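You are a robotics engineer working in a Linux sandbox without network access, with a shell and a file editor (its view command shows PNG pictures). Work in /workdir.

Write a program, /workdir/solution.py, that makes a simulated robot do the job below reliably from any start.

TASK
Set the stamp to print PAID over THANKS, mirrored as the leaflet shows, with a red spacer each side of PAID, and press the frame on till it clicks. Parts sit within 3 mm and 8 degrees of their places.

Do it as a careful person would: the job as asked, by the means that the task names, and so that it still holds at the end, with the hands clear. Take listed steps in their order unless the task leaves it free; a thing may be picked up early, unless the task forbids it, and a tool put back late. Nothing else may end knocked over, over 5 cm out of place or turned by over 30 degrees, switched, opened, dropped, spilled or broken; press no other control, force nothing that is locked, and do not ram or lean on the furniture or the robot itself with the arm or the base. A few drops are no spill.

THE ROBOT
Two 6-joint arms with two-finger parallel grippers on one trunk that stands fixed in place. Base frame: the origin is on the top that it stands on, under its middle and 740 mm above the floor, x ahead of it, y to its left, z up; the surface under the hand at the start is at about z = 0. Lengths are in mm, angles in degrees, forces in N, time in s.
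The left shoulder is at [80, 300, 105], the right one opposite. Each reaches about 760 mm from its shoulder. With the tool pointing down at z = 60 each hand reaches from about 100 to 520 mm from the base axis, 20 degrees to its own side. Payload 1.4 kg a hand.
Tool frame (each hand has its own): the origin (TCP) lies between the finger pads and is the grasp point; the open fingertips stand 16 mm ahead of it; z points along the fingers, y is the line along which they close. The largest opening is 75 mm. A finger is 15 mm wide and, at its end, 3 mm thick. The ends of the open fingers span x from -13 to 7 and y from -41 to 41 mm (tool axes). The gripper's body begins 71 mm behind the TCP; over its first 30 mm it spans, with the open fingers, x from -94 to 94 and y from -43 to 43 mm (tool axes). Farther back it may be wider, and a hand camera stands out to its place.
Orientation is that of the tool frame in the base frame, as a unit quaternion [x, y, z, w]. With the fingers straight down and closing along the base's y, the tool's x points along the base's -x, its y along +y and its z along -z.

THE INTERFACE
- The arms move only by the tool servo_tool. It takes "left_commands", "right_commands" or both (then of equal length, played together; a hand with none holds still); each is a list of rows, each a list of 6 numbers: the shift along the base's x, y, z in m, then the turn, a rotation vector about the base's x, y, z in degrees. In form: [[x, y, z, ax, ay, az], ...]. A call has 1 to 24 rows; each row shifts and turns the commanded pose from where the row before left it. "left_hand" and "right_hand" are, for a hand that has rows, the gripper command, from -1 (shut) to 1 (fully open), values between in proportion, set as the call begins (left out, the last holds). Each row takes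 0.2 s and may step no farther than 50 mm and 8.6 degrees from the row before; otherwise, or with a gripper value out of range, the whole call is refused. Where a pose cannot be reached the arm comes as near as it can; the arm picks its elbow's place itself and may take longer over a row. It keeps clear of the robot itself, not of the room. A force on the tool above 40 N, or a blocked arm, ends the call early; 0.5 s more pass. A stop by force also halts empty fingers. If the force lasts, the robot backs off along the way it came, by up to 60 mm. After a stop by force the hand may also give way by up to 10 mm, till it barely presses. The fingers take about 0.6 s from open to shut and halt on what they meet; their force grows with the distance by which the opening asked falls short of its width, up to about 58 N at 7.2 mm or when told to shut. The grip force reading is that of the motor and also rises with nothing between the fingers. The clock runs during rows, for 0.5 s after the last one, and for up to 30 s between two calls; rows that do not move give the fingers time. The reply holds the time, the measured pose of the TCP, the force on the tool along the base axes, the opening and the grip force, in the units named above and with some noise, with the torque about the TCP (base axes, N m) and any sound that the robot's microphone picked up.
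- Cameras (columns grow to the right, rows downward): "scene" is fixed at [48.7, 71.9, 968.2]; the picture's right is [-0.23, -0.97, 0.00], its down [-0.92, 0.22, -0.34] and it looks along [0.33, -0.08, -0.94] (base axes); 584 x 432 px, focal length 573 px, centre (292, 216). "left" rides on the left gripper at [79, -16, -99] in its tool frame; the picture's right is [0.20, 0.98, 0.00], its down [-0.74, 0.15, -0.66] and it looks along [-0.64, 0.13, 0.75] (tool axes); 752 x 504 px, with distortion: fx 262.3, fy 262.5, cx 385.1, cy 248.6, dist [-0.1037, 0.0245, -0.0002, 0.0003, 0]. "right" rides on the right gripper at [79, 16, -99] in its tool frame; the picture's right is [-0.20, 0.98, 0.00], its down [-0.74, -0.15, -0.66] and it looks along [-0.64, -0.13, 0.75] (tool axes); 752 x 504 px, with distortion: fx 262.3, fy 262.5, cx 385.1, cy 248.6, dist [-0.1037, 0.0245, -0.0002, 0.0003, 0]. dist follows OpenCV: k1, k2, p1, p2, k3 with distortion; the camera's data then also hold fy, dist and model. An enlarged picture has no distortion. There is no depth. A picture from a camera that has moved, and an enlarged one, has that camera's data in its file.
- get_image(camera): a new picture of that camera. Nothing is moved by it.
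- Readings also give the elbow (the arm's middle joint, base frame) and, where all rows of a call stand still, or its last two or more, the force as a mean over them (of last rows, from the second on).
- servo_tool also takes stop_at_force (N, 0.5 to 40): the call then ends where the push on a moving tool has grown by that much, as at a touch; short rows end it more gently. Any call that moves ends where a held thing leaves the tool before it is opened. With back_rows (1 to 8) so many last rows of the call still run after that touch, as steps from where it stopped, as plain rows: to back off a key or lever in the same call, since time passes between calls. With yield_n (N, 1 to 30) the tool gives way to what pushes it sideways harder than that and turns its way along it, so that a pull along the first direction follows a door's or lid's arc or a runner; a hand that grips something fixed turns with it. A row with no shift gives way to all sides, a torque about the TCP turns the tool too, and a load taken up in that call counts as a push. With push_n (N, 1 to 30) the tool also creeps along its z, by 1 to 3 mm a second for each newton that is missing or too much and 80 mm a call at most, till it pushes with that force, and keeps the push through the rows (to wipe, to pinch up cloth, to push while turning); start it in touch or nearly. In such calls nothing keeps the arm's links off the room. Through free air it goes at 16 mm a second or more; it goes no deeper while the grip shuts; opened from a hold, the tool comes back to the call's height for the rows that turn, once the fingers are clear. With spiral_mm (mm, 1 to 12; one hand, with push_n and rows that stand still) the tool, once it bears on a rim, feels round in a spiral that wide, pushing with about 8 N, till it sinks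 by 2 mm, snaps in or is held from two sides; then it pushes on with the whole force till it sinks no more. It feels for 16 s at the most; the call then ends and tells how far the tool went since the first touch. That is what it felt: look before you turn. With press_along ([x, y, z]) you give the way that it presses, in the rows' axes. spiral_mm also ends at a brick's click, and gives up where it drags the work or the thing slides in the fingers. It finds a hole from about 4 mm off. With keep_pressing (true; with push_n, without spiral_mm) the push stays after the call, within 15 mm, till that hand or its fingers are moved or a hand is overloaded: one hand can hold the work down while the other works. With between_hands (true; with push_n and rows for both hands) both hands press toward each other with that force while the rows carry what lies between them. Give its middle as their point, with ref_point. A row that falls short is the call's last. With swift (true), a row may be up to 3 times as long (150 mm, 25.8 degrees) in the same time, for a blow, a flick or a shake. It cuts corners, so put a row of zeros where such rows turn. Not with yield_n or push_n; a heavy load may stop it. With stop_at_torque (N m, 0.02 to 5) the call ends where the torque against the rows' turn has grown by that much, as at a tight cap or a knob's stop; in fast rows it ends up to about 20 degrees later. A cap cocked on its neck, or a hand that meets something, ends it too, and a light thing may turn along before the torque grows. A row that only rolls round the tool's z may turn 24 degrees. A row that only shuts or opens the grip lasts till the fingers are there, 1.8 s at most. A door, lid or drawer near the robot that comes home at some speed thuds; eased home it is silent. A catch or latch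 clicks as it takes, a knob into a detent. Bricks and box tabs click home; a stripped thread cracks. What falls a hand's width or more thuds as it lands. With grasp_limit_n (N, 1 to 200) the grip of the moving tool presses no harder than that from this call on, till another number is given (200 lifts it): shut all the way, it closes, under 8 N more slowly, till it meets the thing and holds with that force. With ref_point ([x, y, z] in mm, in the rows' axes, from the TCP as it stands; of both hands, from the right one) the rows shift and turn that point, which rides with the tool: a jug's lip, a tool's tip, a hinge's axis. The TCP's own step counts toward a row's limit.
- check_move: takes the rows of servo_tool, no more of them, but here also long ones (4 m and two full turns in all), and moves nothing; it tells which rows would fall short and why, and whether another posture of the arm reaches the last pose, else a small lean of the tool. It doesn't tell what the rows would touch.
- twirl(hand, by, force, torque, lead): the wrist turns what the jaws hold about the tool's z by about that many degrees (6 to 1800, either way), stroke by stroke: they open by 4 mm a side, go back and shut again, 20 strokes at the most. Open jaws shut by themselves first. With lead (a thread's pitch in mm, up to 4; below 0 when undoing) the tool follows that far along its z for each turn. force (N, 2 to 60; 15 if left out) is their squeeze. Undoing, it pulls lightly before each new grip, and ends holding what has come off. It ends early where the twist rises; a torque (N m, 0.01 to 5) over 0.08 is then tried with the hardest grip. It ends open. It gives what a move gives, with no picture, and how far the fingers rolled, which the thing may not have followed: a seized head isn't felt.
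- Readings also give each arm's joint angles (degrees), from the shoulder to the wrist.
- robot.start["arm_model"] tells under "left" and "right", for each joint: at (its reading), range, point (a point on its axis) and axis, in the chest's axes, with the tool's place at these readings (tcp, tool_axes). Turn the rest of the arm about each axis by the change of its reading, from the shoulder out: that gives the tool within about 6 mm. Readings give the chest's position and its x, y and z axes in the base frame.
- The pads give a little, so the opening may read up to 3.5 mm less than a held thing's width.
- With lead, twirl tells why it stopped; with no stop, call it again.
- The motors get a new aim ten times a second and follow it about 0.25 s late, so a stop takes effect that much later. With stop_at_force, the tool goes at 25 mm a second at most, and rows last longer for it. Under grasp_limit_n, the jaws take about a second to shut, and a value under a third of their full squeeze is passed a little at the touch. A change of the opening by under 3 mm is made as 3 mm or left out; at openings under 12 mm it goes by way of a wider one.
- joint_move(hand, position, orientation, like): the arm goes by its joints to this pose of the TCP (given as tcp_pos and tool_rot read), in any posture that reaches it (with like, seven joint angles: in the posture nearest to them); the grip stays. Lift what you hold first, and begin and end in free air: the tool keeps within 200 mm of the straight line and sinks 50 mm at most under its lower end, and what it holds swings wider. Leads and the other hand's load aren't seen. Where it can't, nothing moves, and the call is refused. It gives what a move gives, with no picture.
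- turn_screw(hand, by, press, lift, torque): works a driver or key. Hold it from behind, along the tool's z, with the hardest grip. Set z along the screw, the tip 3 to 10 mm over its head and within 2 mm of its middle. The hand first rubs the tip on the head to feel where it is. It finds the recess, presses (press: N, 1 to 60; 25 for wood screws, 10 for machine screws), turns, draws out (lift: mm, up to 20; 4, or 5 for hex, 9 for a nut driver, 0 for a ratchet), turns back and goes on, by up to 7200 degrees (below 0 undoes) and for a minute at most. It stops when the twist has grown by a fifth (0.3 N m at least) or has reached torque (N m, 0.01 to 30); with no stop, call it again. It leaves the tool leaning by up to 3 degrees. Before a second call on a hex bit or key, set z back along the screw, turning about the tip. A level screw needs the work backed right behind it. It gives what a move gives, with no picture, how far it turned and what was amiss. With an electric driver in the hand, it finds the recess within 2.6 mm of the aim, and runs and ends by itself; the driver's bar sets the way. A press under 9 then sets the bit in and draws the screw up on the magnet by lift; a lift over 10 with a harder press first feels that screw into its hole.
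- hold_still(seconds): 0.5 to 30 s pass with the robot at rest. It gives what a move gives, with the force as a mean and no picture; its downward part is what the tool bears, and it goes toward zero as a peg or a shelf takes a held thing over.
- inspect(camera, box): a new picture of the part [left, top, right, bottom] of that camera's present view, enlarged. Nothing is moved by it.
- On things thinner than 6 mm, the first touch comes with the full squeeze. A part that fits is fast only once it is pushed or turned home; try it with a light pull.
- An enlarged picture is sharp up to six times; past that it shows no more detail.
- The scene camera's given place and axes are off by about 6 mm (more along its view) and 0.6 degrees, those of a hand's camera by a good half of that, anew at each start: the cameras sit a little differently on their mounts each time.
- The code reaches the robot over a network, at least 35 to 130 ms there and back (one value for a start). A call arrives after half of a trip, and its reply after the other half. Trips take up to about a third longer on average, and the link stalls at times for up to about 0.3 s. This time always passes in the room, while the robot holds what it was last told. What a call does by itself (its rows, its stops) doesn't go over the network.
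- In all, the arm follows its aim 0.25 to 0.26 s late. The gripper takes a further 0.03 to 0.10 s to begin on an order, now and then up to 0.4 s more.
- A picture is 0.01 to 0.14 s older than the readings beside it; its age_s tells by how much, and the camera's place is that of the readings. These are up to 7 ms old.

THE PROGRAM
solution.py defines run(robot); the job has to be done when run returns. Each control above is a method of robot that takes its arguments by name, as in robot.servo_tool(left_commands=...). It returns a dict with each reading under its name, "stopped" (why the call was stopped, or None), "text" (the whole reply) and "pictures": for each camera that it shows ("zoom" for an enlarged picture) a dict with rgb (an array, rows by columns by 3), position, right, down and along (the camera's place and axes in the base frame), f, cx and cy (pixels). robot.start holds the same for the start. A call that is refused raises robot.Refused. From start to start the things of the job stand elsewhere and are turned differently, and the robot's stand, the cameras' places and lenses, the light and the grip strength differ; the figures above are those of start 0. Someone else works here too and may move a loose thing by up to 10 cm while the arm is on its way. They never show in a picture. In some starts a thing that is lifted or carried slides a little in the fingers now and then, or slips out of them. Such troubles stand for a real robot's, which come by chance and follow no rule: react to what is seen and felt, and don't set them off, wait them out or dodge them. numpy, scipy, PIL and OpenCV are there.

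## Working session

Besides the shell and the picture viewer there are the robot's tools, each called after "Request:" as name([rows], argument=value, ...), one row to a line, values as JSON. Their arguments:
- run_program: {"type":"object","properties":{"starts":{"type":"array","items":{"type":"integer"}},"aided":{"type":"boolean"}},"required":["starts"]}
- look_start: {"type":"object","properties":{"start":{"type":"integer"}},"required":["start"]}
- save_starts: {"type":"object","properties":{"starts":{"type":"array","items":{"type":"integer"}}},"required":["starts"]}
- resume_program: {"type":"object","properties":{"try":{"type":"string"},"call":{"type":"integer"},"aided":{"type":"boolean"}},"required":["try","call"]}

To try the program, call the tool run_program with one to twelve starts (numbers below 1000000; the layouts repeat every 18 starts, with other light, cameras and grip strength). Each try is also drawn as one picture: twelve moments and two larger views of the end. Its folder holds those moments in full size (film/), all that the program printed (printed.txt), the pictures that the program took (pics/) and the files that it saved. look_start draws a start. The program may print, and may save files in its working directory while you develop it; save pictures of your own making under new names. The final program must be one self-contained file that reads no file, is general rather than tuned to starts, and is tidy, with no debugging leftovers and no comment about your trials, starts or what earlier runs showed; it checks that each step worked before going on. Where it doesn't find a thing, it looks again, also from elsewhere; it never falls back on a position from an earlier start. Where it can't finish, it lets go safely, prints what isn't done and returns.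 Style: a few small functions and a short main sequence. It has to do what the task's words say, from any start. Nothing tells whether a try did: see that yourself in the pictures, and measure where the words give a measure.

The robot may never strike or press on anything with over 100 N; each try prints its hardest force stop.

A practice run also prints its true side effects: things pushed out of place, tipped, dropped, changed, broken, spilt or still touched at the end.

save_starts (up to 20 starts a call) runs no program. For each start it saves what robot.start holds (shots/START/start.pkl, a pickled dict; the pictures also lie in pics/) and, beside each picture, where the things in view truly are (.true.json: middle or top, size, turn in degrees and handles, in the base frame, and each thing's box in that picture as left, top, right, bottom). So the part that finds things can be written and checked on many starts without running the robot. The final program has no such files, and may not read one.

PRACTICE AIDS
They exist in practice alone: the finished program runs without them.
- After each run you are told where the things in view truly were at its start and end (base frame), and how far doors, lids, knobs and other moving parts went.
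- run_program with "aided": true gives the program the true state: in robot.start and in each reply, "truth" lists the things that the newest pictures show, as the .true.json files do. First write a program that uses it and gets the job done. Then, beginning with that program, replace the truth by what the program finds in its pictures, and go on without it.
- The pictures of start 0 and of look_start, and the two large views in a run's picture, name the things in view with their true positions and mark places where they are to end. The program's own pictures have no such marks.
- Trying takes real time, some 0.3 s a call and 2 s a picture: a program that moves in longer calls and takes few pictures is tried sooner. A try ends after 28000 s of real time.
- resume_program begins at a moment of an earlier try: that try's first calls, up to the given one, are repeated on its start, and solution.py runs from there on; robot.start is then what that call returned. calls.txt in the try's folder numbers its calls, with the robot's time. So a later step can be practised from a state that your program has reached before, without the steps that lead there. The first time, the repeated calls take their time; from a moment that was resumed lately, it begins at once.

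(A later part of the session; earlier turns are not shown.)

```bash
cd /workdir; cat src/c_vision.py
```

```text
# ---------------------------------------------------------------- seeing


def camera_pose(picture):
    return pose(picture["position"], rot(*rotvec(np.array([picture["right"], picture["down"], picture["along"]]).T)))


class View:
    """A hand camera's picture, with the camera's place."""

    def __init__(self, picture, T, screens=()):
        self.T, self.eye, self.to_camera = T, T[:3, 3], inv(T)
        self.picture, self.screens = picture, list(screens)  # screens: (pose, boxes) of what stands in the way
        self.f = np.array([picture["f"], picture.get("fy", picture["f"])])
        self.centre = np.array([picture["cx"], picture["cy"]]) - .5
        self.k1, self.k2 = picture.get("dist", (0, 0))[:2]
        self.size = np.array(picture["rgb"].shape[1::-1])
        r, g, b = cv2.split(np.log(cv2.GaussianBlur(picture["rgb"].astype("f4"), (0, 0), .8) + 12))
        self.image = cv2.merge([g, 3 * ((r + b) / 2 - g), r - b])  # brightness, lack of green, warmth

    def pixels(self, points):
        q = apply(self.to_camera, points)
        x = q[..., :2] / np.maximum(q[..., 2:], 1)
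        r = np.minimum((x * x).sum(-1, keepdims=True), 5)
        return self.centre + self.f * x * (1 + self.k1 * r + self.k2 * r * r)

    def rays(self, uv):
        x = seen = (uv - self.centre) / self.f
        for _ in range(8):
            r = (x * x).sum(-1, keepdims=True)
            x = seen / (1 + self.k1 * r + self.k2 * r * r)
        return unit(x @ self.T[:3, :2].T + self.T[:3, 2])

    def scale(self, point):
        """Pixels a millimetre at this point."""
        return norm(self.pixels(point + self.T[:3, 0]) - self.pixels(point))

    def sample(self, uv, image=None):
        image = self.image if image is None else image
        values = cv2.remap(image, uv.reshape(len(uv), -1, 2).astype("f4"), None, cv2.INTER_LINEAR,
                           borderMode=cv2.BORDER_REPLICATE)
        return values.reshape(uv.shape[:-1] + image.shape[2:])

    def shows(self, points):
        uv = self.pixels(points)
        seen = ((uv > 3) & (uv < self.size - 4)).all(-1)
        for T, boxes in self.screens:
            seen &= ~hidden(apply(inv(T), points), apply(inv(T), self.eye), boxes)
        return seen


def edge_peaks(view, lines, weight, run, normal, spread):
    """Offsets along the normals at which the picture has an edge, with their strengths."""
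    steps, half = np.linspace(-3 * spread - 1, 3 * spread + 1, 33), max(1, spread / 3)
    across = (steps[:, None] + [-half, half])[:, :, None, None] * normal[:, None, None, None, None]
    lengthwise = np.linspace(-.5, .5, 7)[:, None] * run[:, None, None, None, None]
    colour = view.sample(view.pixels(lines)[:, :, None, None, None] + across + lengthwise).mean(4)
    contrast = np.sqrt(norm(colour[:, :, :, 1] - colour[:, :, :, 0], axis=3) + .02) - .2
    g = np.maximum((contrast * weight[..., None]).sum(1), 0)
    left, mid, right = g[:, :-2], g[:, 1:-1], g[:, 2:]
    between = np.clip((right - left) / (2 * (2 * mid - left - right) + 1e-9), -.5, .5) * (steps[1] - steps[0])
    return steps[1:-1] + between, (mid / (g.max(1, keepdims=True) + .05)) ** 2 * ((mid > left) & (mid >= right))


def fit(view, shape, T, spreads=None, slack=(10, 10, 10, 4, 4, 4)):
    """Pull a pose onto the picture's edges. Gives the pose and the share of edges that were found."""
    start, prior, share = T, np.diag(1 / np.square(slack)), 0
    for spread in spreads or (1.5, 1, .6, .4, .25, .15)[0 if shape.radius > 30 else 2:]:
        spread = max(spread * view.scale(T[:3, 3]), .6)
        points, runs, lines, weight = shape.edges(apply(inv(T), view.eye))
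        seen = view.shows(apply(T, points))
        if seen.mean() < .25:
            return T, 0
        points, runs, lines, weight = points[seen], runs[seen], lines[seen], weight[seen]
        uv = view.pixels(apply(T, points))
        run = view.pixels(apply(T, points + runs)) - uv
        normal = unit(run[:, ::-1] * [-1, 1])
        J = np.stack([((view.pixels(apply(nudge(T, e / 100), points)) - uv) * normal).sum(1) * 100
                      for e in np.eye(6)], 1)
        places, strength = edge_peaks(view, apply(T, lines), weight, run, normal, spread)
        worth = weight.max(1) * norm(run, axis=1) / norm(run, axis=1).mean()
        step = np.zeros(6)
        for _ in range(5):
            w = strength * np.exp(-.5 * ((places - (J @ step)[:, None]) / spread) ** 2)
            aim, found = (w * places).sum(1) / (w.sum(1) + 1e-9), w.sum(1) / (w.sum(1) + .15)
            k = found * worth / (2 * spread ** 2)
            step = np.linalg.solve(J.T @ (J * k[:, None]) + prior, J.T @ (k * aim) + prior @ offset(T, start))
        T, share = nudge(T, step), np.average(found, weights=worth) / .85
    return T, share


def search(view, shape, poses, reach, cell):
    """Slide each pose across the picture to where its edges agree best. The best come first."""
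    centre = poses[0][:3, 3]
    pitch, mid = view.scale(centre) * cell, view.pixels(centre)
    r = int(reach / cell)
    n = int(1.4 * shape.radius / cell) + r
    ticks = np.arange(-n, n + 1) * pitch
    crop = view.sample(mid + np.stack(np.meshgrid(ticks, ticks), -1), cv2.GaussianBlur(view.image, (0, 0), pitch / 2))
    gx, gy = cv2.Sobel(crop, -1, 1, 0) / 4, cv2.Sobel(crop, -1, 0, 1) / 4
    layers = []
    for a in np.arange(12) * np.pi / 12:
        c, s = float(np.cos(a)), float(np.sin(a))
        edge = np.maximum(norm(gx * c + gy * s, axis=2) - norm(gy * c - gx * s, axis=2), 0)
        layers.append(cv2.GaussianBlur(edge / (edge + .1), (0, 0), .8))
    windows = np.lib.stride_tricks.sliding_window_view(np.array(layers), (2 * r + 1, 2 * r + 1), (1, 2))
    results = []
    for T in poses:
        _, runs, lines, weight = shape.edges(apply(inv(T), view.eye))
        points = lines[np.arange(len(lines)), weight.argmax(1)]
        uv = view.pixels(apply(T, points))
        run = view.pixels(apply(T, points + runs)) - uv
        layer = np.rint(np.arctan2(run[:, 0], -run[:, 1]) * 12 / np.pi).astype(int) % 12
        u, v = np.clip(np.rint((uv - mid) / pitch).astype(int) + n - r, 0, 2 * (n - r)).T
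        worth = (weight.max(1) * norm(run, axis=1) * (.05 + view.shows(apply(T, points)))).astype("f4")
        scores = np.tensordot(worth / worth.sum(), windows[layer, v, u], 1)
        row, column = np.unravel_index(scores.argmax(), scores.shape)
        results.append((scores.max(), pose(view.T[:3, :2] @ [column - r, row - r] * cell) @ T))
    return [T for _, T in sorted(results, key=lambda result: -result[0])]


def ink_map(view, point):
    """How much darker than their surroundings strokes of a letter's width are."""
    width = int(3.2 * view.scale(point)) * 2 + 1
    return cv2.morphologyEx(view.image[..., 0], cv2.MORPH_BLACKHAT, np.ones((width, width), "u1"))


def read_letter(view, ink, T):
    """The letter on the block's +z end: agreement, name and the pose in which it is upright."""
    results = []
    for quarter in range(4):
        turned = T @ turn(z=90 * quarter)
        face = view.sample(view.pixels(apply(turned, GRID)), ink)
        for name, template in TEMPLATES.items():
            _, score, _, (u, v) = cv2.minMaxLoc(cv2.matchTemplate(face, template, cv2.TM_CCOEFF_NORMED))
            results.append((score * min(1, face.std() / .12), name, turned @ pose(((u - 6) / 2, (v - 5) / 2, 0))))
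    return max(results, key=lambda result: result[0])


def name_block(view, ink, T):
    """Work out what a box-shaped fit is. Gives a score, the name and the pose."""
    T = T if (view.eye - T[:3, 3]) @ T[:3, 2] > 0 else T @ turn(x=180)
    eye = unit(apply(inv(T), view.eye))
    agreement, name, upright = read_letter(view, ink, T)
    results = []
    if agreement > .55 and eye[2] > .3:
        upright, share = fit(view, SHAPES[name], upright)
        results.append((share + read_letter(view, ink, upright)[0] - .8, name, upright))
    T, share = fit(view, SHAPES[UNREAD], T, (.25, .15))
    end = GRID[10:-10, 10:-10]
    sides = [(end * [1, 2, 0] + [0, 0, 7 * np.sign(eye[0])])[..., [2, 0, 1]],
             (end * [1, 2, 0] + [0, 0, 8 * np.sign(eye[1])])[..., [0, 2, 1]]]
    on_end, on_side = (np.percentile(view.sample(view.pixels(apply(T, p)), ink), 85)
                       for p in (end, sides[int(abs(eye[1]) > abs(eye[0]))]))
    doubt = .05 + .3 * (on_side > .25) + .15 * (abs(T[2, 2]) > .5)
    return results + [(share - doubt, UNREAD, T if on_end > .3 else T @ turn(x=180))]


def resting_poses(view, point, rests, yaws, scales=(1, .94, 1.06)):
    return [pose(view.eye + (point - view.eye) * s, rot(z=yaw) @ rest) for s in scales for rest in rests for yaw in yaws]


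def identify(view, kind, point):
    """The name and pose of the thing near this point; no name if nothing fits."""
    shape, ink, results = SHAPES[kind], ink_map(view, point), []
    large = kind in (MOUNT, FRAME)
    for rests in ([np.eye(3)], [rot(x=90), rot(y=90)])[:2 - large]:
        poses = resting_poses(view, point, rests, range(0, 360 if kind == MOUNT else 180, 5 if large else 10))
        for T in search(view, shape, poses, *((24, 1.5) if large else (9, .7)))[:4]:
            T, share = fit(view, shape, T)
            results += name_block(view, ink, T) if kind == UNREAD else [(share, kind, T)]
    score, name, T = max(results, key=lambda result: result[0])
    if score < (.48 if large else .7) or abs(T[2, :3]).max() < .98 or abs(T[2, 3] - point[2]) > 25:
        return None, pose(point)
    return name, T @ turn(x=180) if name == SPACER and T[2, 2] < -.5 else T


def follow(view, thing, reach, slack=(10, 10, 10, 2, 2, 4)):
    """Find a thing again within this reach of where it was. Tells whether that worked."""
    large = thing.shape.radius > 30
    poses = [pose((thing.place - view.eye) * s) @ thing.T for s in ((0, -.07, .07) if reach > 10 else (0,))]
    fits = [fit(view, thing.shape, T, slack=slack) for T in search(view, thing.shape, poses, reach, 1 if large else .7)]
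    T, share = max(fits, key=lambda result: result[1])
    if reach > 10:
        T, share = fit(view, thing.shape, T, slack=slack)
    found = share > (.45 if large else .66)
    if found:
        thing.T = T
    return found
```

```bash
cd /workdir; cat src/d_arm.py src/e_ground.py
```

```text
# ---------------------------------------------------------------- the arms

DOWN = turn(y=180)
TIP = np.array([3.3, 0, 15.5])  # where a thing's middle line meets the fingers' ends
WRIST = (-44, 0, -165)
FOREARM = lattice_points(box((-150, 70), (-38, 38), (0, 100)), 20)  # from the wrist, x outward


@lru_cache(maxsize=None)
def hand_boxes(gap):
    """Slices of the fingers, the gripper's body and the camera."""
    fingers = [box((z - 22, 8), (s * gap / 2, s * (gap / 2 + np.interp(z, (-50, -14, 12), (25, 7.5, 4)))), (z - 4, z + 4))
               for z in range(12, -70, -8) for s in (-1, 1)]
    return np.array(fingers + [box((-94, 20), (-45, 45), (-170, -68)), box((60, 102), (-32, 32), (-125, -85))])


@lru_cache(maxsize=None)
def hand_points(gap):
    return np.vstack([lattice_points(corners, 9) for corners in hand_boxes(gap)])


def row(A, B):
    return [*(B[:3, 3] - A[:3, 3]) / 1000, *rotvec(B[:3, :3] @ A[:3, :3].T)]


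def rows(poses):
    return np.array([row(A, B) for A, B in zip(poses, poses[1:])])


class Chain:
    """An arm's joints."""

    def __init__(self, start, name):
        model, chest = start["arm_model"][name], pose(start["chest position"], np.transpose(start["chest axes"]))
        self.used = np.any(model["axis"], 1)
        self.axes = unit(np.array(model["axis"])[self.used] @ chest[:3, :3].T)
        self.points = apply(chest, model["point"])[self.used]
        self.home, self.limits = np.array(model["at"])[self.used], np.array(model["range"])[self.used]
        self.limits[2, 0] = 35  # a straighter elbow makes the hand unsteady
        self.tool = chest @ pose(model["tcp"], rot(*rotvec(np.transpose(model["tool_axes"]))))

    def forward(self, q):
        """The tool's pose and its Jacobian."""
        T, axes, points = np.eye(4), [], []
        for axis, point, angle in zip(self.axes, self.points, q - self.home):
            axes.append(T[:3, :3] @ axis)
            points.append(apply(T, point))
            R = rot(*axis * angle)
            T = T @ pose(point - R @ point, R)
        T = T @ self.tool
        return T, np.c_[np.radians(np.cross(axes, T[:3, 3] - points)), axes].T

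    def bearing(self, T):
        return heading(apply(T, WRIST) - self.points[0])

    def solve(self, T):
        """The joint angles for a pose and the least margin to their limits."""
        bearing, sense = self.bearing(T), self.axes[0, 2]
        q = np.array([sense * bearing, 15, 90, 70, 90, -sense * ((heading(T[:3, 1]) - bearing + 90) % 360 - 180)])
        for _ in range(15):
            reached, J = self.forward(q)
            error = np.multiply(row(reached, T), [1000, 1000, 1000, 1, 1, 1])
            if abs(error).max() < .02:
                return q, min((q - self.limits[:, 0]).min(), (self.limits[:, 1] - q).min())
            step = np.linalg.solve(J.T @ J + 1e-3 * np.eye(6), J.T @ error)
            q = q + step * min(1, 25 / abs(step).max())
        return q, -99


class Arm:
    """An arm with its gripper and camera. Its poses are the readings, levelled by what the camera has seen."""

    def __init__(self, robot, name):
        self.robot, self.name, self.chain = robot, name, Chain(robot.start, name)
        self.foot, self.inward = self.chain.points[0] * [1, 1, 0], -np.sign(self.chain.points[0, 1])
        self.load, self.heard = None, ""  # load: what it holds, posed in the tool's axes
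        self.read(robot.start)
        self.given_camera = inv(self.reading) @ camera_pose(robot.start["pictures"][name])
        self.camera, self.tilts = self.given_camera, []  # tilts: (place, what the readings lack there)
        self.wide = View(robot.start["pictures"][name], self.camera)

    def read(self, reply):
        position, quaternion = reply[f"{self.name}_tcp_pos"], reply[f"{self.name}_tool_rot"]
        self.reading = pose(position, Rotation.from_quat(quaternion).as_matrix())
        self.joints = np.array(reply[f"{self.name}_joint angles"])[self.chain.used]
        self.gap, self.force = reply[f"{self.name}_finger_gap"], np.array(reply[f"{self.name}_ft_force"])
        self.heard += str(reply.get("heard", ""))
        if self.load and self.gap < self.load.width - 6:
            name, self.load = self.load.name, None
            raise Slip(f"the {name} is not in the fingers")
        return reply

    def levelling(self, T):
        swing = rot(z=self.chain.bearing(T))
        _, tilt = min(self.tilts, key=lambda entry: apart(entry[0], T[:3, 3]), default=(None, np.eye(3)))
        return swing @ tilt @ swing.T

    def as_read(self, T):
        return pose(T[:3, 3], self.levelling(T).T @ T[:3, :3])

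    @property
    def pose(self):
        return pose(self.reading[:3, 3], self.levelling(self.reading) @ self.reading[:3, :3])

    def level(self, thing):
        """Learn the hand's true tilt here from a thing that rests on the table, and set its pose right."""
        before, here, swing = self.pose, self.reading[:3, 3], rot(z=self.chain.bearing(self.reading))
        up = thing.T[:3, abs(thing.T[2, :3]).argmax()]
        tilt = swing.T @ aligning(up * np.sign(up[2]), Z) @ self.levelling(self.reading) @ swing
        self.tilts = [entry for entry in self.tilts if apart(entry[0], here) > 60] + [(here, tilt)]
        thing.T = self.pose @ inv(before) @ thing.T

    def holds(self, name):
        return bool(self.load) and self.load.name == name

    def carried(self):
        return Thing(self.load.name, self.pose @ self.load.T)

    def points(self, T, gap=None):
        """Points of the forearm and the hand at this pose: with its load, or open this wide."""
        held = [self.load.points] if self.load and gap is None else []
        return np.vstack([apply(pose(apply(T, WRIST), rot(z=self.chain.bearing(T))), FOREARM),
                          apply(T, np.vstack([hand_points(round(gap or self.gap))] + held))])

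    def play(self, steps, gap=None, **options):
        if gap is not None:
            options[f"{self.name}_hand"] = float(np.clip(gap / 37.5 - 1, -1, 1))
        for i in range(0, len(steps), 24):
            options[f"{self.name}_commands"] = np.array(steps[i:i + 24], float).tolist()
            reply = self.read(self.robot.servo_tool(**options))
            if reply["stopped"]:
                break
        return reply

    def grip(self, gap, **options):
        return self.play([[0] * 6] * 5, gap, **options)

    def move(self, T, step=20, **options):
        """In a straight line."""
        whole = np.array(row(self.reading, self.as_read(T)))
        n = int(max(norm(whole[:3]) * 1000 / step, norm(whole[3:]) / 6)) + 1
        return self.play([whole / n] * n, **options)

    def ease(self, *poses):
        """The least margin to the joints' limits at these poses."""
        return min(self.chain.solve(self.as_read(T))[1] for T in poses)

    def reaches(self, *poses):
        return self.ease(*poses) > 2

    def path(self, *poses):
        """Poses, a row apart, on the way by the joints from where the arm stands through these."""
        corners, way = [self.joints] + [self.chain.solve(self.as_read(T))[0] for T in poses], []
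        for a, b in zip(corners, corners[1:]):
            for n in range(int(abs(b - a).max() / 6) + 1, 200):
                leg = [self.chain.forward(q)[0] for q in np.linspace(a, b, n + 1)]
                if (norm(rows(leg).reshape(n, 2, 3), axis=2) < (.035, 8)).all():
                    break
            way += leg[bool(way):]
        return way

    def objection(self, *poses):
        """What the robot has against going through these poses, if anything."""
        way = self.path(*poses)
        way = [way[i] for i in np.unique(np.linspace(0, len(way) - 1, 25).round().astype(int))]
        return self.robot.check_move(**{f"{self.name}_commands": rows(way).tolist()})["text"].partition("fall short")[2]

    def polar(self, radius, bearing, height, lean=0, roll=0):
        """A pose about the arm's foot. The bearing counts toward the other arm, the lean is outward."""
        return (pose(self.foot) @ turn(z=bearing * self.inward) @ pose((radius, 0, height)) @ turn(y=-lean)
                @ turn(z=roll) @ DOWN)

    def hubs(self, T):
        """Poses from which to travel: high over this one, and drawn in toward the arm's foot."""
        radius, bearing = self.place_of(T[:3, 3])
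        roll = (heading(T[:3, 1]) - heading(T[:3, 3] - self.foot) + 90) % 360 - 180
        return self.polar(np.clip(radius, 150, 290), bearing, 135, 0, np.clip(roll, -90, 90)), self.polar(165, bearing, 125, 18)

    def place_of(self, point):
        """The radius and bearing of a point."""
        return norm((point - self.foot)[:2]), heading(point - self.foot) * self.inward

    def look(self, point=None, radius=0, hiding=False):
        """The whole picture, or an enlarged one that shows this far around a point."""
        if point is None:
            picture = self.robot.get_image(camera=self.name)["pictures"][self.name]
        else:
            point = apply(inv(self.pose), point)
            half = np.clip(radius * self.wide.scale(point), 42, 250) * np.array([1.49, 1])
            middle = np.clip(self.wide.pixels(point), half, self.wide.size - half)
            corners = np.r_[middle - half, middle + half].round().astype(int).tolist()
            picture = self.robot.inspect(camera=self.name, box=corners)["pictures"]["zoom"]
        self.reading = camera_pose(picture) @ inv(self.given_camera)
        return self.view(picture, hiding)

    def view(self, picture, hiding=False):
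        screens = [(self.pose, hand_boxes(round(self.gap + 2 * bool(self.load)))[:-1])]
        if self.load and hiding:
            screens.append((self.pose @ self.load.T, self.load.shape.boxes))
        return View(picture, self.pose @ self.camera, screens)

    def calibrate(self, views):
        """Place the camera by the fingertips, which are dark in all of these like views."""
        view = View(views[0].picture, self.given_camera)
        light, ticks, sides, wanted = np.exp(np.max([v.image[..., 0] for v in views], 0)), np.arange(-12, 12, .1), [], []
        for side in (-1, 1):
            tip = np.array([6.5, side * (self.gap / 2 + 1.6), 15])
            uv = view.pixels(tip) + np.stack(np.meshgrid(ticks, ticks), -1) * view.scale(tip)
            shade = view.sample(uv, light)
            dark = (shade < (np.percentile(shade, 3) + np.median(shade)) / 2).astype("u1")
            _, labels, stats, _ = cv2.connectedComponentsWithStats(dark)
            finger = 1 + stats[1:, cv2.CC_STAT_AREA].argmax()
            end = slice(stats[finger, cv2.CC_STAT_TOP], stats[finger, cv2.CC_STAT_TOP] + 12)
            ray = view.rays(uv[end][labels[end] == finger].mean(0))
            sides.append(np.eye(3) - np.outer(ray, ray))
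            wanted.append(sides[-1] @ tip)
        self.camera = pose(np.linalg.solve(sum(sides), sum(wanted)), self.given_camera[:3, :3])
        self.wide = View(self.wide.picture, self.camera)


# ---------------------------------------------------------------- the table from above

CELL = 2
TABLE = np.stack(np.meshgrid(np.arange(-250, 750, CELL), np.arange(-550, 550, CELL), [10], indexing="ij"), -1)[:, :, 0]
PLATES = (abs(abs(TABLE[..., :2] - (60, 0)) - (0, 300)) < (44, 108)).all(-1)  # on which the arms stand


def disc(radius):
    return cv2.getStructuringElement(cv2.MORPH_ELLIPSE, (int(radius / CELL) * 2 + 1,) * 2)


def morph(mask, operation, radius):
    return cv2.morphologyEx(mask.astype("u1"), operation, disc(radius)) > 0


def room(mask):
    """How far each cell is from the mask's edge."""
    return CELL * np.minimum(cv2.distanceTransform(mask.astype("u1"), cv2.DIST_L2, 5), 999)


def patches(mask):
    """The connected parts of a mask, each as a mask."""
    count, labels = cv2.connectedComponents(mask.astype("u1"))
    return (labels == i for i in range(1, count))


def cells(points):
    index = np.rint((points[..., :2] - TABLE[0, 0, :2]) / CELL).astype(int)
    return tuple(np.moveaxis(np.clip(index, 0, np.subtract(TABLE.shape[:2], 1)), -1, 0))


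class Overhead:
    """A view laid flat on the table, sorted by colour into ground (table or board) and things."""

    def __init__(self, view):
        rays = unit(TABLE - view.eye)
        self.eye, self.steep = view.eye, -rays[..., 2]
        seen = (self.steep > .48) & (rays @ view.T[:3, 2] > .45) & ~PLATES
        seen[seen] = view.shows(TABLE[seen])
        self.seen = morph(seen, cv2.MORPH_ERODE, 4)
        _, pink, warmth = cv2.split(view.sample(view.pixels(TABLE)))
        tint = pink / 3 - .12 * warmth
        values = np.sort(tint[self.seen])
        third = len(values) // 3
        self.tint = tint - values[third // 2 + (values[third:] - values[:-third]).argmin()]
        self.blue = self.seen & (warmth < np.percentile(warmth[self.seen & (self.tint < .02)], 20) - .5)
        self.other = morph(self.seen & (self.tint > .04) & ~self.blue, cv2.MORPH_CLOSE, 2)
        self.ground = self.seen & ~self.other & ~self.blue
        inner = morph(self.ground, cv2.MORPH_ERODE, 4)
        warmest, coldest = (s * cv2.dilate(np.where(inner, s * warmth, -9), disc(6)) for s in (1, -1))
        self.step = warmest - coldest > .3  # the board's edges

    def spots(self):
        """Patches of the size of a part: the likely kind and the middle of each, the nearest first."""
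        large = morph(self.other, cv2.MORPH_OPEN, 17)
        frames = morph(morph(self.blue, cv2.MORPH_CLOSE, 14), cv2.MORPH_OPEN, 14)
        small = morph(self.other & ~morph(large | frames, cv2.MORPH_DILATE, 4), cv2.MORPH_OPEN, 4)
        spots = []
        for kind, mask, least, most, height, rim in ((UNREAD, small, 130, 1500, 16, 6), (MOUNT, large, 4000, 16000, 32, 12),
                                                     (FRAME, frames, 4000, 9000, 10, 12)):
            for patch in patches(mask):
                middle, around = TABLE[patch].mean(0), morph(patch, cv2.MORPH_DILATE, rim) & ~patch
                if least < patch.sum() * CELL ** 2 < most and self.ground[around].mean() > .5 and self.steep[cells(middle)] > .6:
                    red = kind == UNREAD and np.median(self.tint[patch]) > .17
                    spots.append((SPACER if red else kind, at_height(self.eye, middle, height)))
        return sorted(spots, key=lambda spot: norm(spot[1] - self.eye))


def at_height(eye, point, height):
    return eye + (point - eye) * (eye[2] - height) / (eye[2] - point[2])


class Bench:
    """What the hands have seen of the table."""

    def __init__(self):
        self.things, self.tried, self.steep = [], [], np.zeros(TABLE.shape[:2])  # tried: where blocks were laid down
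        self.ground, self.step, self.swings = self.steep > 0, self.steep > 0, cycle((0, -10, 10))

    def named(self, *names):
        return [thing for thing in self.things if thing.name in names]

    def known(self, kind, point):
        """The thing that a spot is taken to be."""
        kinds = (kind,) if kind in (MOUNT, FRAME, SPACER) else (*GLYPHS, UNREAD)
        near = [t for t in self.named(*kinds) if apart(t.place, point) < 14 + t.shape.radius * .7]
        return min(near, key=lambda thing: apart(thing.place, point), default=None)

    def examine(self, arm, kind, point):
        """Enlarge a spot and note what it is."""
        name, T = identify(arm.look(point, SHAPES[kind].radius + 18), kind, point)
        old, new = self.known(kind, point), Thing(name, T)
        if name is None and (old or kind in (MOUNT, FRAME)):
            return None
        stale = [old] + self.named(*{name} & {MOUNT, FRAME}) + [t for t in self.named(None) if apart(t.place, point) < 25]
        self.things = [thing for thing in self.things if thing not in stale] + [new]
        return new if name else None

    def register(self, flat, spots):
        """Shift the things in view together onto their spots, for each arm's readings err in a way of their own."""
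        things = [t for t in self.things if t.name != MOUNT and flat.steep[cells(t.place)] > .55]
        shifts = np.array([(point - t.place) * (1, 1, 0) for t in things for _, point in spots if apart(point, t.place) < 35])
        agreeing = max((shifts[norm(shifts - shift, axis=1) < 7] for shift in sorted(shifts, key=norm)), key=len, default=[])
        for thing in things if len(agreeing) > 2 else []:
            thing.T = pose(agreeing.mean(0)) @ thing.T

    def scan(self, arm, near=None):
        """Bring up to date what the hand's camera shows. Gives the thing nearest to the point, looked at closely."""
        view = arm.look(hiding=True)
        flat = Overhead(view)
        spots = sorted(flat.spots(), key=lambda spot: 0 if near is None else apart(spot[1], near))
        self.register(flat, spots)
        first = self.examine(arm, *spots[0]) if spots else None
        if first:
            arm.level(first)
        flat = Overhead(arm.view(view.picture, hiding=True))
        better = flat.seen & (flat.steep > np.minimum(self.steep, .8))
        self.steep[better], self.ground[better], self.step[better] = flat.steep[better], flat.ground[better], flat.step[better]
        bare, found = room(flat.ground & (flat.steep > .6)) > 20, [first]
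        for kind, point in flat.spots():
            thing = self.known(kind, point)
            if thing is None or thing not in found and thing.name == UNREAD and thing.upright:
                thing = self.examine(arm, kind, point)
            elif thing not in found and kind not in (MOUNT, FRAME) and flat.steep[cells(point)] > .75:
                thing.T[:3, 3] = at_height(flat.eye, point, thing.place[2])
            found.append(thing)
        self.things = [t for t in self.things if t in found or t.name == MOUNT or not (
            bare[cells(t.place)] or any(f.name == t.name and apart(f.place, t.place) < 40 for f in filter(None, found)))]
        for large in self.named(MOUNT, FRAME):
            self.things = [t for t in self.things if t.name or (abs(apply(inv(large.T), t.place))[:2] > (58, 36)).any()]
        return first

    def solid(self):
        """Where large things stand, or nothing has been seen."""
        return morph(~self.ground, cv2.MORPH_OPEN, 42)

    def heights(self, margin, without=None):
        """How high things may stand in each cell. The leaflet ahead leans back."""
        heights = np.where(TABLE[..., 0] > 300, 2 * room(morph(self.solid(), cv2.MORPH_DILATE, margin)), 0).astype("f4")
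        for thing in self.things:
            if thing is not without:
                outline = cv2.convexHull(np.stack(cells(thing.points)[::-1], 1).astype("i4"))
                top = 53 if thing.name == MOUNT else np.ptp(thing.points[:, 2]) + 10
                layer = cv2.dilate(cv2.fillConvexPoly(0 * heights, outline, float(top)), disc(margin))
                heights = np.maximum(heights, layer)
        return heights


def trunk_room(points):
    """How far the points stay from the robot's trunk, which has a wide foot and reaches back as it rises."""
    x, y, z = points.T
    return (np.hypot(x - np.clip(x, -.33 * np.maximum(z - 80, 0), 0), y) - np.interp(z, (35, 50, 80), (50, 38, 30))).min()


def headroom(heights, points):
    """How far the points stay above the things."""
    below = heights[cells(points)]
    return np.where(below > 0, points[:, 2] - below, 99).min()


def clearance(heights, points):
    return min(headroom(heights, points), trunk_room(points))
```

```bash
cd /workdir; cat src/f_plan.py src/g_act.py
```

```text
# ---------------------------------------------------------------- choosing grips and places

LEANS = (0, -12, 12, -24, 24, -36, 36)  # above 0 the fingers' heel comes down, below 0 the camera
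SIDES = (X, -X, Y, -Y)
HOVER = 45


def grips(thing, cants=(0,)):
    """Tool poses that take the thing across two faces, the most upright first. A cant tips the hand sideways."""
    for lean, cant, axis, sense in product(LEANS, cants, (1,) if thing.name == FRAME else (1, 0, 2), (1, -1)):
        across = sense * thing.T[:3, axis]
        if abs(across[2]) < .5:
            standing = thing.name != FRAME and abs(thing.T[2, 2]) > .7
            tips = (13 if standing else 2 if thing.name == FRAME else 4 + abs(cant) / 5) + 7 * np.sin(np.radians(abs(lean)))
            along = unit(np.cross(across, -Z))
            yield (pose([*thing.place[:2], thing.foot + tips], np.c_[along, across, np.cross(along, across)])
                   @ pose((standing * np.clip(lean / 6, -4, 0), 0, 0)) @ turn(x=cant) @ turn(y=lean) @ pose(-TIP))


def in_hand(thing, grip):
    """The thing in the tool's axes, once the fingers have squared it up."""
    T = inv(grip) @ thing.T
    across = T[:3, abs(T[1, :3]).argmax()]
    return Thing(thing.name, pose(T[:3, 3] * (1, 0, 1), aligning(across * np.sign(across[1]), Y) @ T[:3, :3]))


def fits(arm, grip, gap, heights, foot=0):
    """Whether the open hand has room at this pose, and reaches it from above."""
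    points = arm.points(raised(grip, -foot), gap)
    return headroom(heights, points) > 2 and trunk_room(points) > 3 and arm.reaches(grip, raised(grip, 38))


def easy(arm, grip):
    """Whether a pose is well within the joints' limits, with the camera and the wrist well away from the arm's foot."""
    camera, wrist = (arm.place_of(p)[0] for p in apply(grip, [arm.camera[:3, 3], WRIST]))
    return camera > 115 and wrist > 165 and arm.ease(grip) > 10


def seating(bench, left, load, slot):
    """The likeness of a held thing with which the hand can set it in the slot, the camera over the filled side."""
    for T in load.likenesses():
        tool = slot @ inv(T)
        if (T[1, 1] > .9 and T[2, 2] < -.88 and left.reaches(tool, raised(tool, HOVER))
                and route(bench, left, raised(tool, HOVER), pose(unit(left.foot - slot[:3, 3]) * 10) @ tool)):
            return T


def rest_lean(load, up):
    """The lean at which a held thing, let go, comes to rest with this side up."""
    for T in load.likenesses():
        x, y, z = T[:3, :3] @ up
        lean = np.degrees(np.arctan2(x, -z))
        if abs(y) < .3 and abs(lean) < 61:
            return np.clip(lean, -40, 40), T


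def useful(left, thing, heights):
    """Whether the left hand could take it from here and seat it, or else stand it up."""
    for grip in grips(thing):
        load = in_hand(thing, grip)
        if (load.T[1, 1] > .9 and load.T[2, 2] < -.99 if thing.upright else rest_lean(load, Z)):
            if easy(left, grip) and fits(left, grip, round(load.width + 12), heights):
                return True
    return False


def staging(bench, arm, left, load, ups, without=None):
    """Tool poses for setting a held thing down on clear, even ground where it is of use to the left hand."""
    heights = bench.heights(16, without)
    free = room(~bench.step & ~bench.solid() & (heights == 0))
    spots = [p for p in TABLE[::10, ::10].reshape(-1, 3) if p[0] > 130 and free[cells(p)] > 22
             and 190 < left.place_of(p)[0] < 410 and 170 < arm.place_of(p)[0] < 430 and left.place_of(p)[1] > -15
             and all(apart(p, tried) > 30 for tried in bench.tried[-3:])]
    spots.sort(key=lambda p: -min(free[cells(p)], 50) + .1 * max(left.place_of(p)[0], arm.place_of(p)[0]))
    for lean, T in filter(None, (rest_lean(load, up) for up in ups)):
        for spot, roll in product(spots[:40:2], (0, 30, -30, 60, -60, 90, -90)):
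            tool = pose(spot) @ turn(z=heading(spot - arm.foot) + roll) @ DOWN @ turn(y=lean) @ pose(-T[:3, 3])
            up = (tool @ T)[:3, abs((tool @ T)[2, :3]).argmax()]
            rest = Thing(load.name, pose(spot, aligning(up * np.sign(up[2]), Z) @ (tool @ T)[:3, :3]))
            tool, rest.T = raised(tool, -rest.foot), raised(rest.T, -rest.foot)
            if (free[cells(rest.points)].min() > 8 and fits(arm, tool, round(load.width + 12), heights)
                    and any(useful(left, Thing(load.name, like), heights) for like in rest.likenesses())):
                yield tool, rest


def choose_grip(bench, arm, left, thing, slot):
    """A grip that brings the thing a step on: into its slot, upright to the left hand, or at least nearer."""
    heights = bench.heights(3, thing)
    tests = [lambda load: arm is left and load.name != UNREAD and seating(bench, left, load, slot) is not None] + [
        lambda load, ups=ups: any(staging(bench, arm, left, load, ups, thing)) for ups in ([Z], SIDES)]
    for cants in ((0,), (15, -15))[:1 if thing.name == FRAME else 2]:
        options = [g for g in grips(thing, cants) if fits(arm, g, round(in_hand(thing, g).width + 12), heights, thing.foot)]
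        options.sort(key=lambda g: -min(arm.ease(g, raised(g, 38)), 7) - min(trunk_room(arm.points(g, 28)), 25) / 3)
        allowed = lru_cache(lambda i: route(bench, arm, raised(options[i], 38), options[i]))
        for test, i in product(tests, range(len(options))):
            if test(in_hand(thing, options[i])) and allowed(i):
                return options[i]
    raise OutOfReach(f"the {arm.name} hand has no grip on the {thing.name}")


def route(bench, arm, goal, *onward):
    """A short way to a pose that keeps well clear of the things and that the robot allows, or None."""
    heights, ends = bench.heights(15), (arm.pose, goal)
    spare = [clearance(heights, arm.points(T)) - 2 for T in ends]

    def ways():
        tight, (first, last) = [], ([[], *([hub] for hub in arm.hubs(T))] for T in ends)
        for via in sorted((a + b for a, b in product(first, last)), key=len):
            way = arm.path(*via, goal)
            lack = max(min(35, *(s + .4 * apart(T[:3, 3], end[:3, 3]) for s, end in zip(spare, ends)))
                       - clearance(heights, arm.points(T)) for T in way[1:])
            if lack <= 0:
                yield via, way
            elif lack < 25:
                tight.append((lack, via, way))
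        yield from (entry[1:] for entry in sorted(tight, key=lambda entry: entry[0])[:2])

    for via, way in ways():
        objection = arm.objection(*via, goal, *onward)
        if not objection or "no clear posture" in objection:
            return None if objection else way
    return None


# ---------------------------------------------------------------- moving things

SURVEY = {  # radius, bearing and lean of the poses from which each hand looks the table over
    "left": ((300, 0, 0), (300, 33, 0), (300, 62, 0), (170, 85, 18), (230, 135, 0), (150, 45, 0), (170, 0, 0)),
    "right": ((300, 0, 0), (300, 25, 0), (300, 50, 0), (425, 37, 12), (420, 22, 12), (410, 3, 12),
              (175, -5, -15), (160, 55, -15), (135, 105, 3)),
}


def travel(bench, arm, *goals, gap=None):
    """Go to the first of these poses that can be reached, and come to rest."""
    way = next(filter(None, (route(bench, arm, goal) for goal in goals if arm.reaches(goal))), None)
    if way is None:
        raise OutOfReach(f"the {arm.name} arm has no way there")
    if arm.play(rows(way + way[-1:] * 3), gap)["stopped"]:
        raise Setback(f"the {arm.name} arm was stopped on its way")


def lift(arm, height):
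    while height > 20 and not arm.reaches(raised(arm.pose, height)):
        height -= 5
    goal = raised(arm.pose, height)
    arm.move(goal)
    if goal[2, 3] - arm.pose[2, 3] > 8:
        arm.move(raised(arm.pose, goal[2, 3] - arm.pose[2, 3]))


def park(bench, arm):
    rest = arm.polar(210, -15, 125)
    if apart(arm.pose[:3, 3], rest[:3, 3]) > 30:
        with suppress(Setback):
            travel(bench, arm, rest)


def calibrate(arm):
    views = []
    for radius, bearing, lean in SURVEY[arm.name][2::-1]:
        arm.play(rows(arm.path(arm.polar(radius, bearing, 110, lean))), 75)
        views.append(arm.look(apply(arm.pose, (6, 0, 15)), 48))
    arm.calibrate(views)


def survey(bench, arm, swing=0):
    for radius, bearing, lean in SURVEY[arm.name]:
        T = arm.polar(radius, bearing + swing, 110, lean)
        if radius <= 300 or headroom(bench.heights(12), arm.points(T)) > 10:
            with suppress(Setback):
                travel(bench, arm, T, gap=75)
                bench.scan(arm)
    park(bench, arm)


def visit(bench, arm, point):
    """Look at a place from close by. Gives the thing that is nearest to it."""
    bearing, heights = heading(point - arm.foot), bench.heights(12)
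    asides = (95, -95) if arm.holds(FRAME) else (0,)
    views = [pose([*point[:2], 15]) @ turn(z=bearing + roll) @ DOWN @ turn(y=lean) @ pose((-ahead, aside, -95))
             for ahead, lean in ((30, 0), (30, 20), (-25, 0), (-25, -15), (-60, -15), (-60, 0))
             for roll, aside in product((0, 45, -45, 90, -90), asides)]
    views = [T for T in views if clearance(heights, arm.points(T)) > 15 and arm.place_of(T[:3, 3])[0] > 135]
    travel(bench, arm, *views, gap=None if arm.load else 75)
    return bench.scan(arm, point)


def approach(bench, arm, thing):
    """Look closely at a thing, which may have been moved. Gives it as it is now."""
    names = (thing.name, UNREAD) if thing.name != UNREAD else (*GLYPHS, UNREAD)
    seen = visit(bench, arm, thing.place)
    if not (seen and seen.name in names and apart(seen.place, thing.place) < 120) and thing in bench.things:
        seen = bench.examine(arm, thing.name if thing.name in (MOUNT, FRAME, SPACER) else UNREAD, thing.place)
        if seen:
            arm.level(seen)
        elif thing.name != MOUNT:
            thing.name = None
    if not (seen and seen.name in names):
        raise Setback(f"the {names[0]} is not where it was")
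    return seen


def check_load(arm):
    """See how the held thing sits in the fingers: it can slide, and turn about the line of the grip."""
    thing = arm.carried()
    slack = np.r_[3, 3, 3, .1 + 6 * abs(arm.load.T[1, :3]).round()]
    seen = follow(arm.look(thing.place, thing.shape.radius + 7), thing, 7, slack)
    debug("load", offset(arm.carried().T, thing.T), seen)
    arm.load.T = inv(arm.pose) @ thing.T
    return seen


def take(bench, arm, thing, grip):
    held, relation = in_hand(thing, grip), inv(thing.T) @ grip
    travel(bench, arm, raised(grip, 38), gap=held.width + 12)
    height, reach = 38, 24
    for _ in range(8):
        if not follow(arm.look(thing.place, thing.shape.radius + reach + 3), thing, reach):
            raise Setback(f"the {thing.name} is not where it was")
        arm.level(thing)
        grip = thing.T @ relation
        if apart(grip[:3, 3], arm.pose[:3, 3]) < 3 or height == 38:
            height = {38: 24, 24: 7, 7: 0}[height]
        arm.move(raised(grip, height), 10)
        if height == 0:
            break
        reach = 5
    else:
        raise Setback(f"the hand did not settle over the {thing.name}")
    if norm(grip[:3, 3] - arm.pose[:3, 3]) > 1.3:
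        arm.move(grip)
    arm.grip(0)
    held.T[[0, 2], 3] = apply(inv(arm.pose), thing.place)[[0, 2]]
    arm.load = held
    bench.things.remove(thing)
    lift(arm, 55)
    check_load(arm)


def lower(arm, depth, step=3):
    """Go down till the hand is held up, and ease off. Tells whether it touched."""
    start, lags = arm.pose[2, 3], []
    for i in range(1, int(depth / step) + 1):
        arm.play([[0, 0, -step / 1000, 0, 0, 0]])
        lags.append(arm.pose[2, 3] - (start - i * step))
        if i > 2 and lags[-1] > np.median(lags[1:-1][:4]) + 3:
            arm.play([[0, 0, .002, 0, 0, 0]])
            return True
    return False


def let_go(arm, spare=12):
    arm.grip(arm.load.width + spare)
    arm.load = None
    lift(arm, 45)


def set_down(bench, arm, left):
    """Set the load down where the left hand can go on with it."""
    def plan():
        for ups in ([Z], SIDES):
            for tool, rest in staging(bench, arm, left, arm.load, ups):
                if route(bench, arm, raised(tool, 38), tool):
                    return tool, rest
        raise Setback(f"no room for the {arm.load.name}")

    visit(bench, arm, plan()[1].place)
    check_load(arm)
    tool, rest = plan()
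    travel(bench, arm, raised(tool, 38))
    arm.move(raised(tool, 26))
    lower(arm, 48)
    rest.T[:3, 3] = arm.carried().place
    let_go(arm)
    bench.things.append(rest)
    if abs(rest.T[2, 2]) < .5:
        bench.tried.append(rest.place.copy())
```

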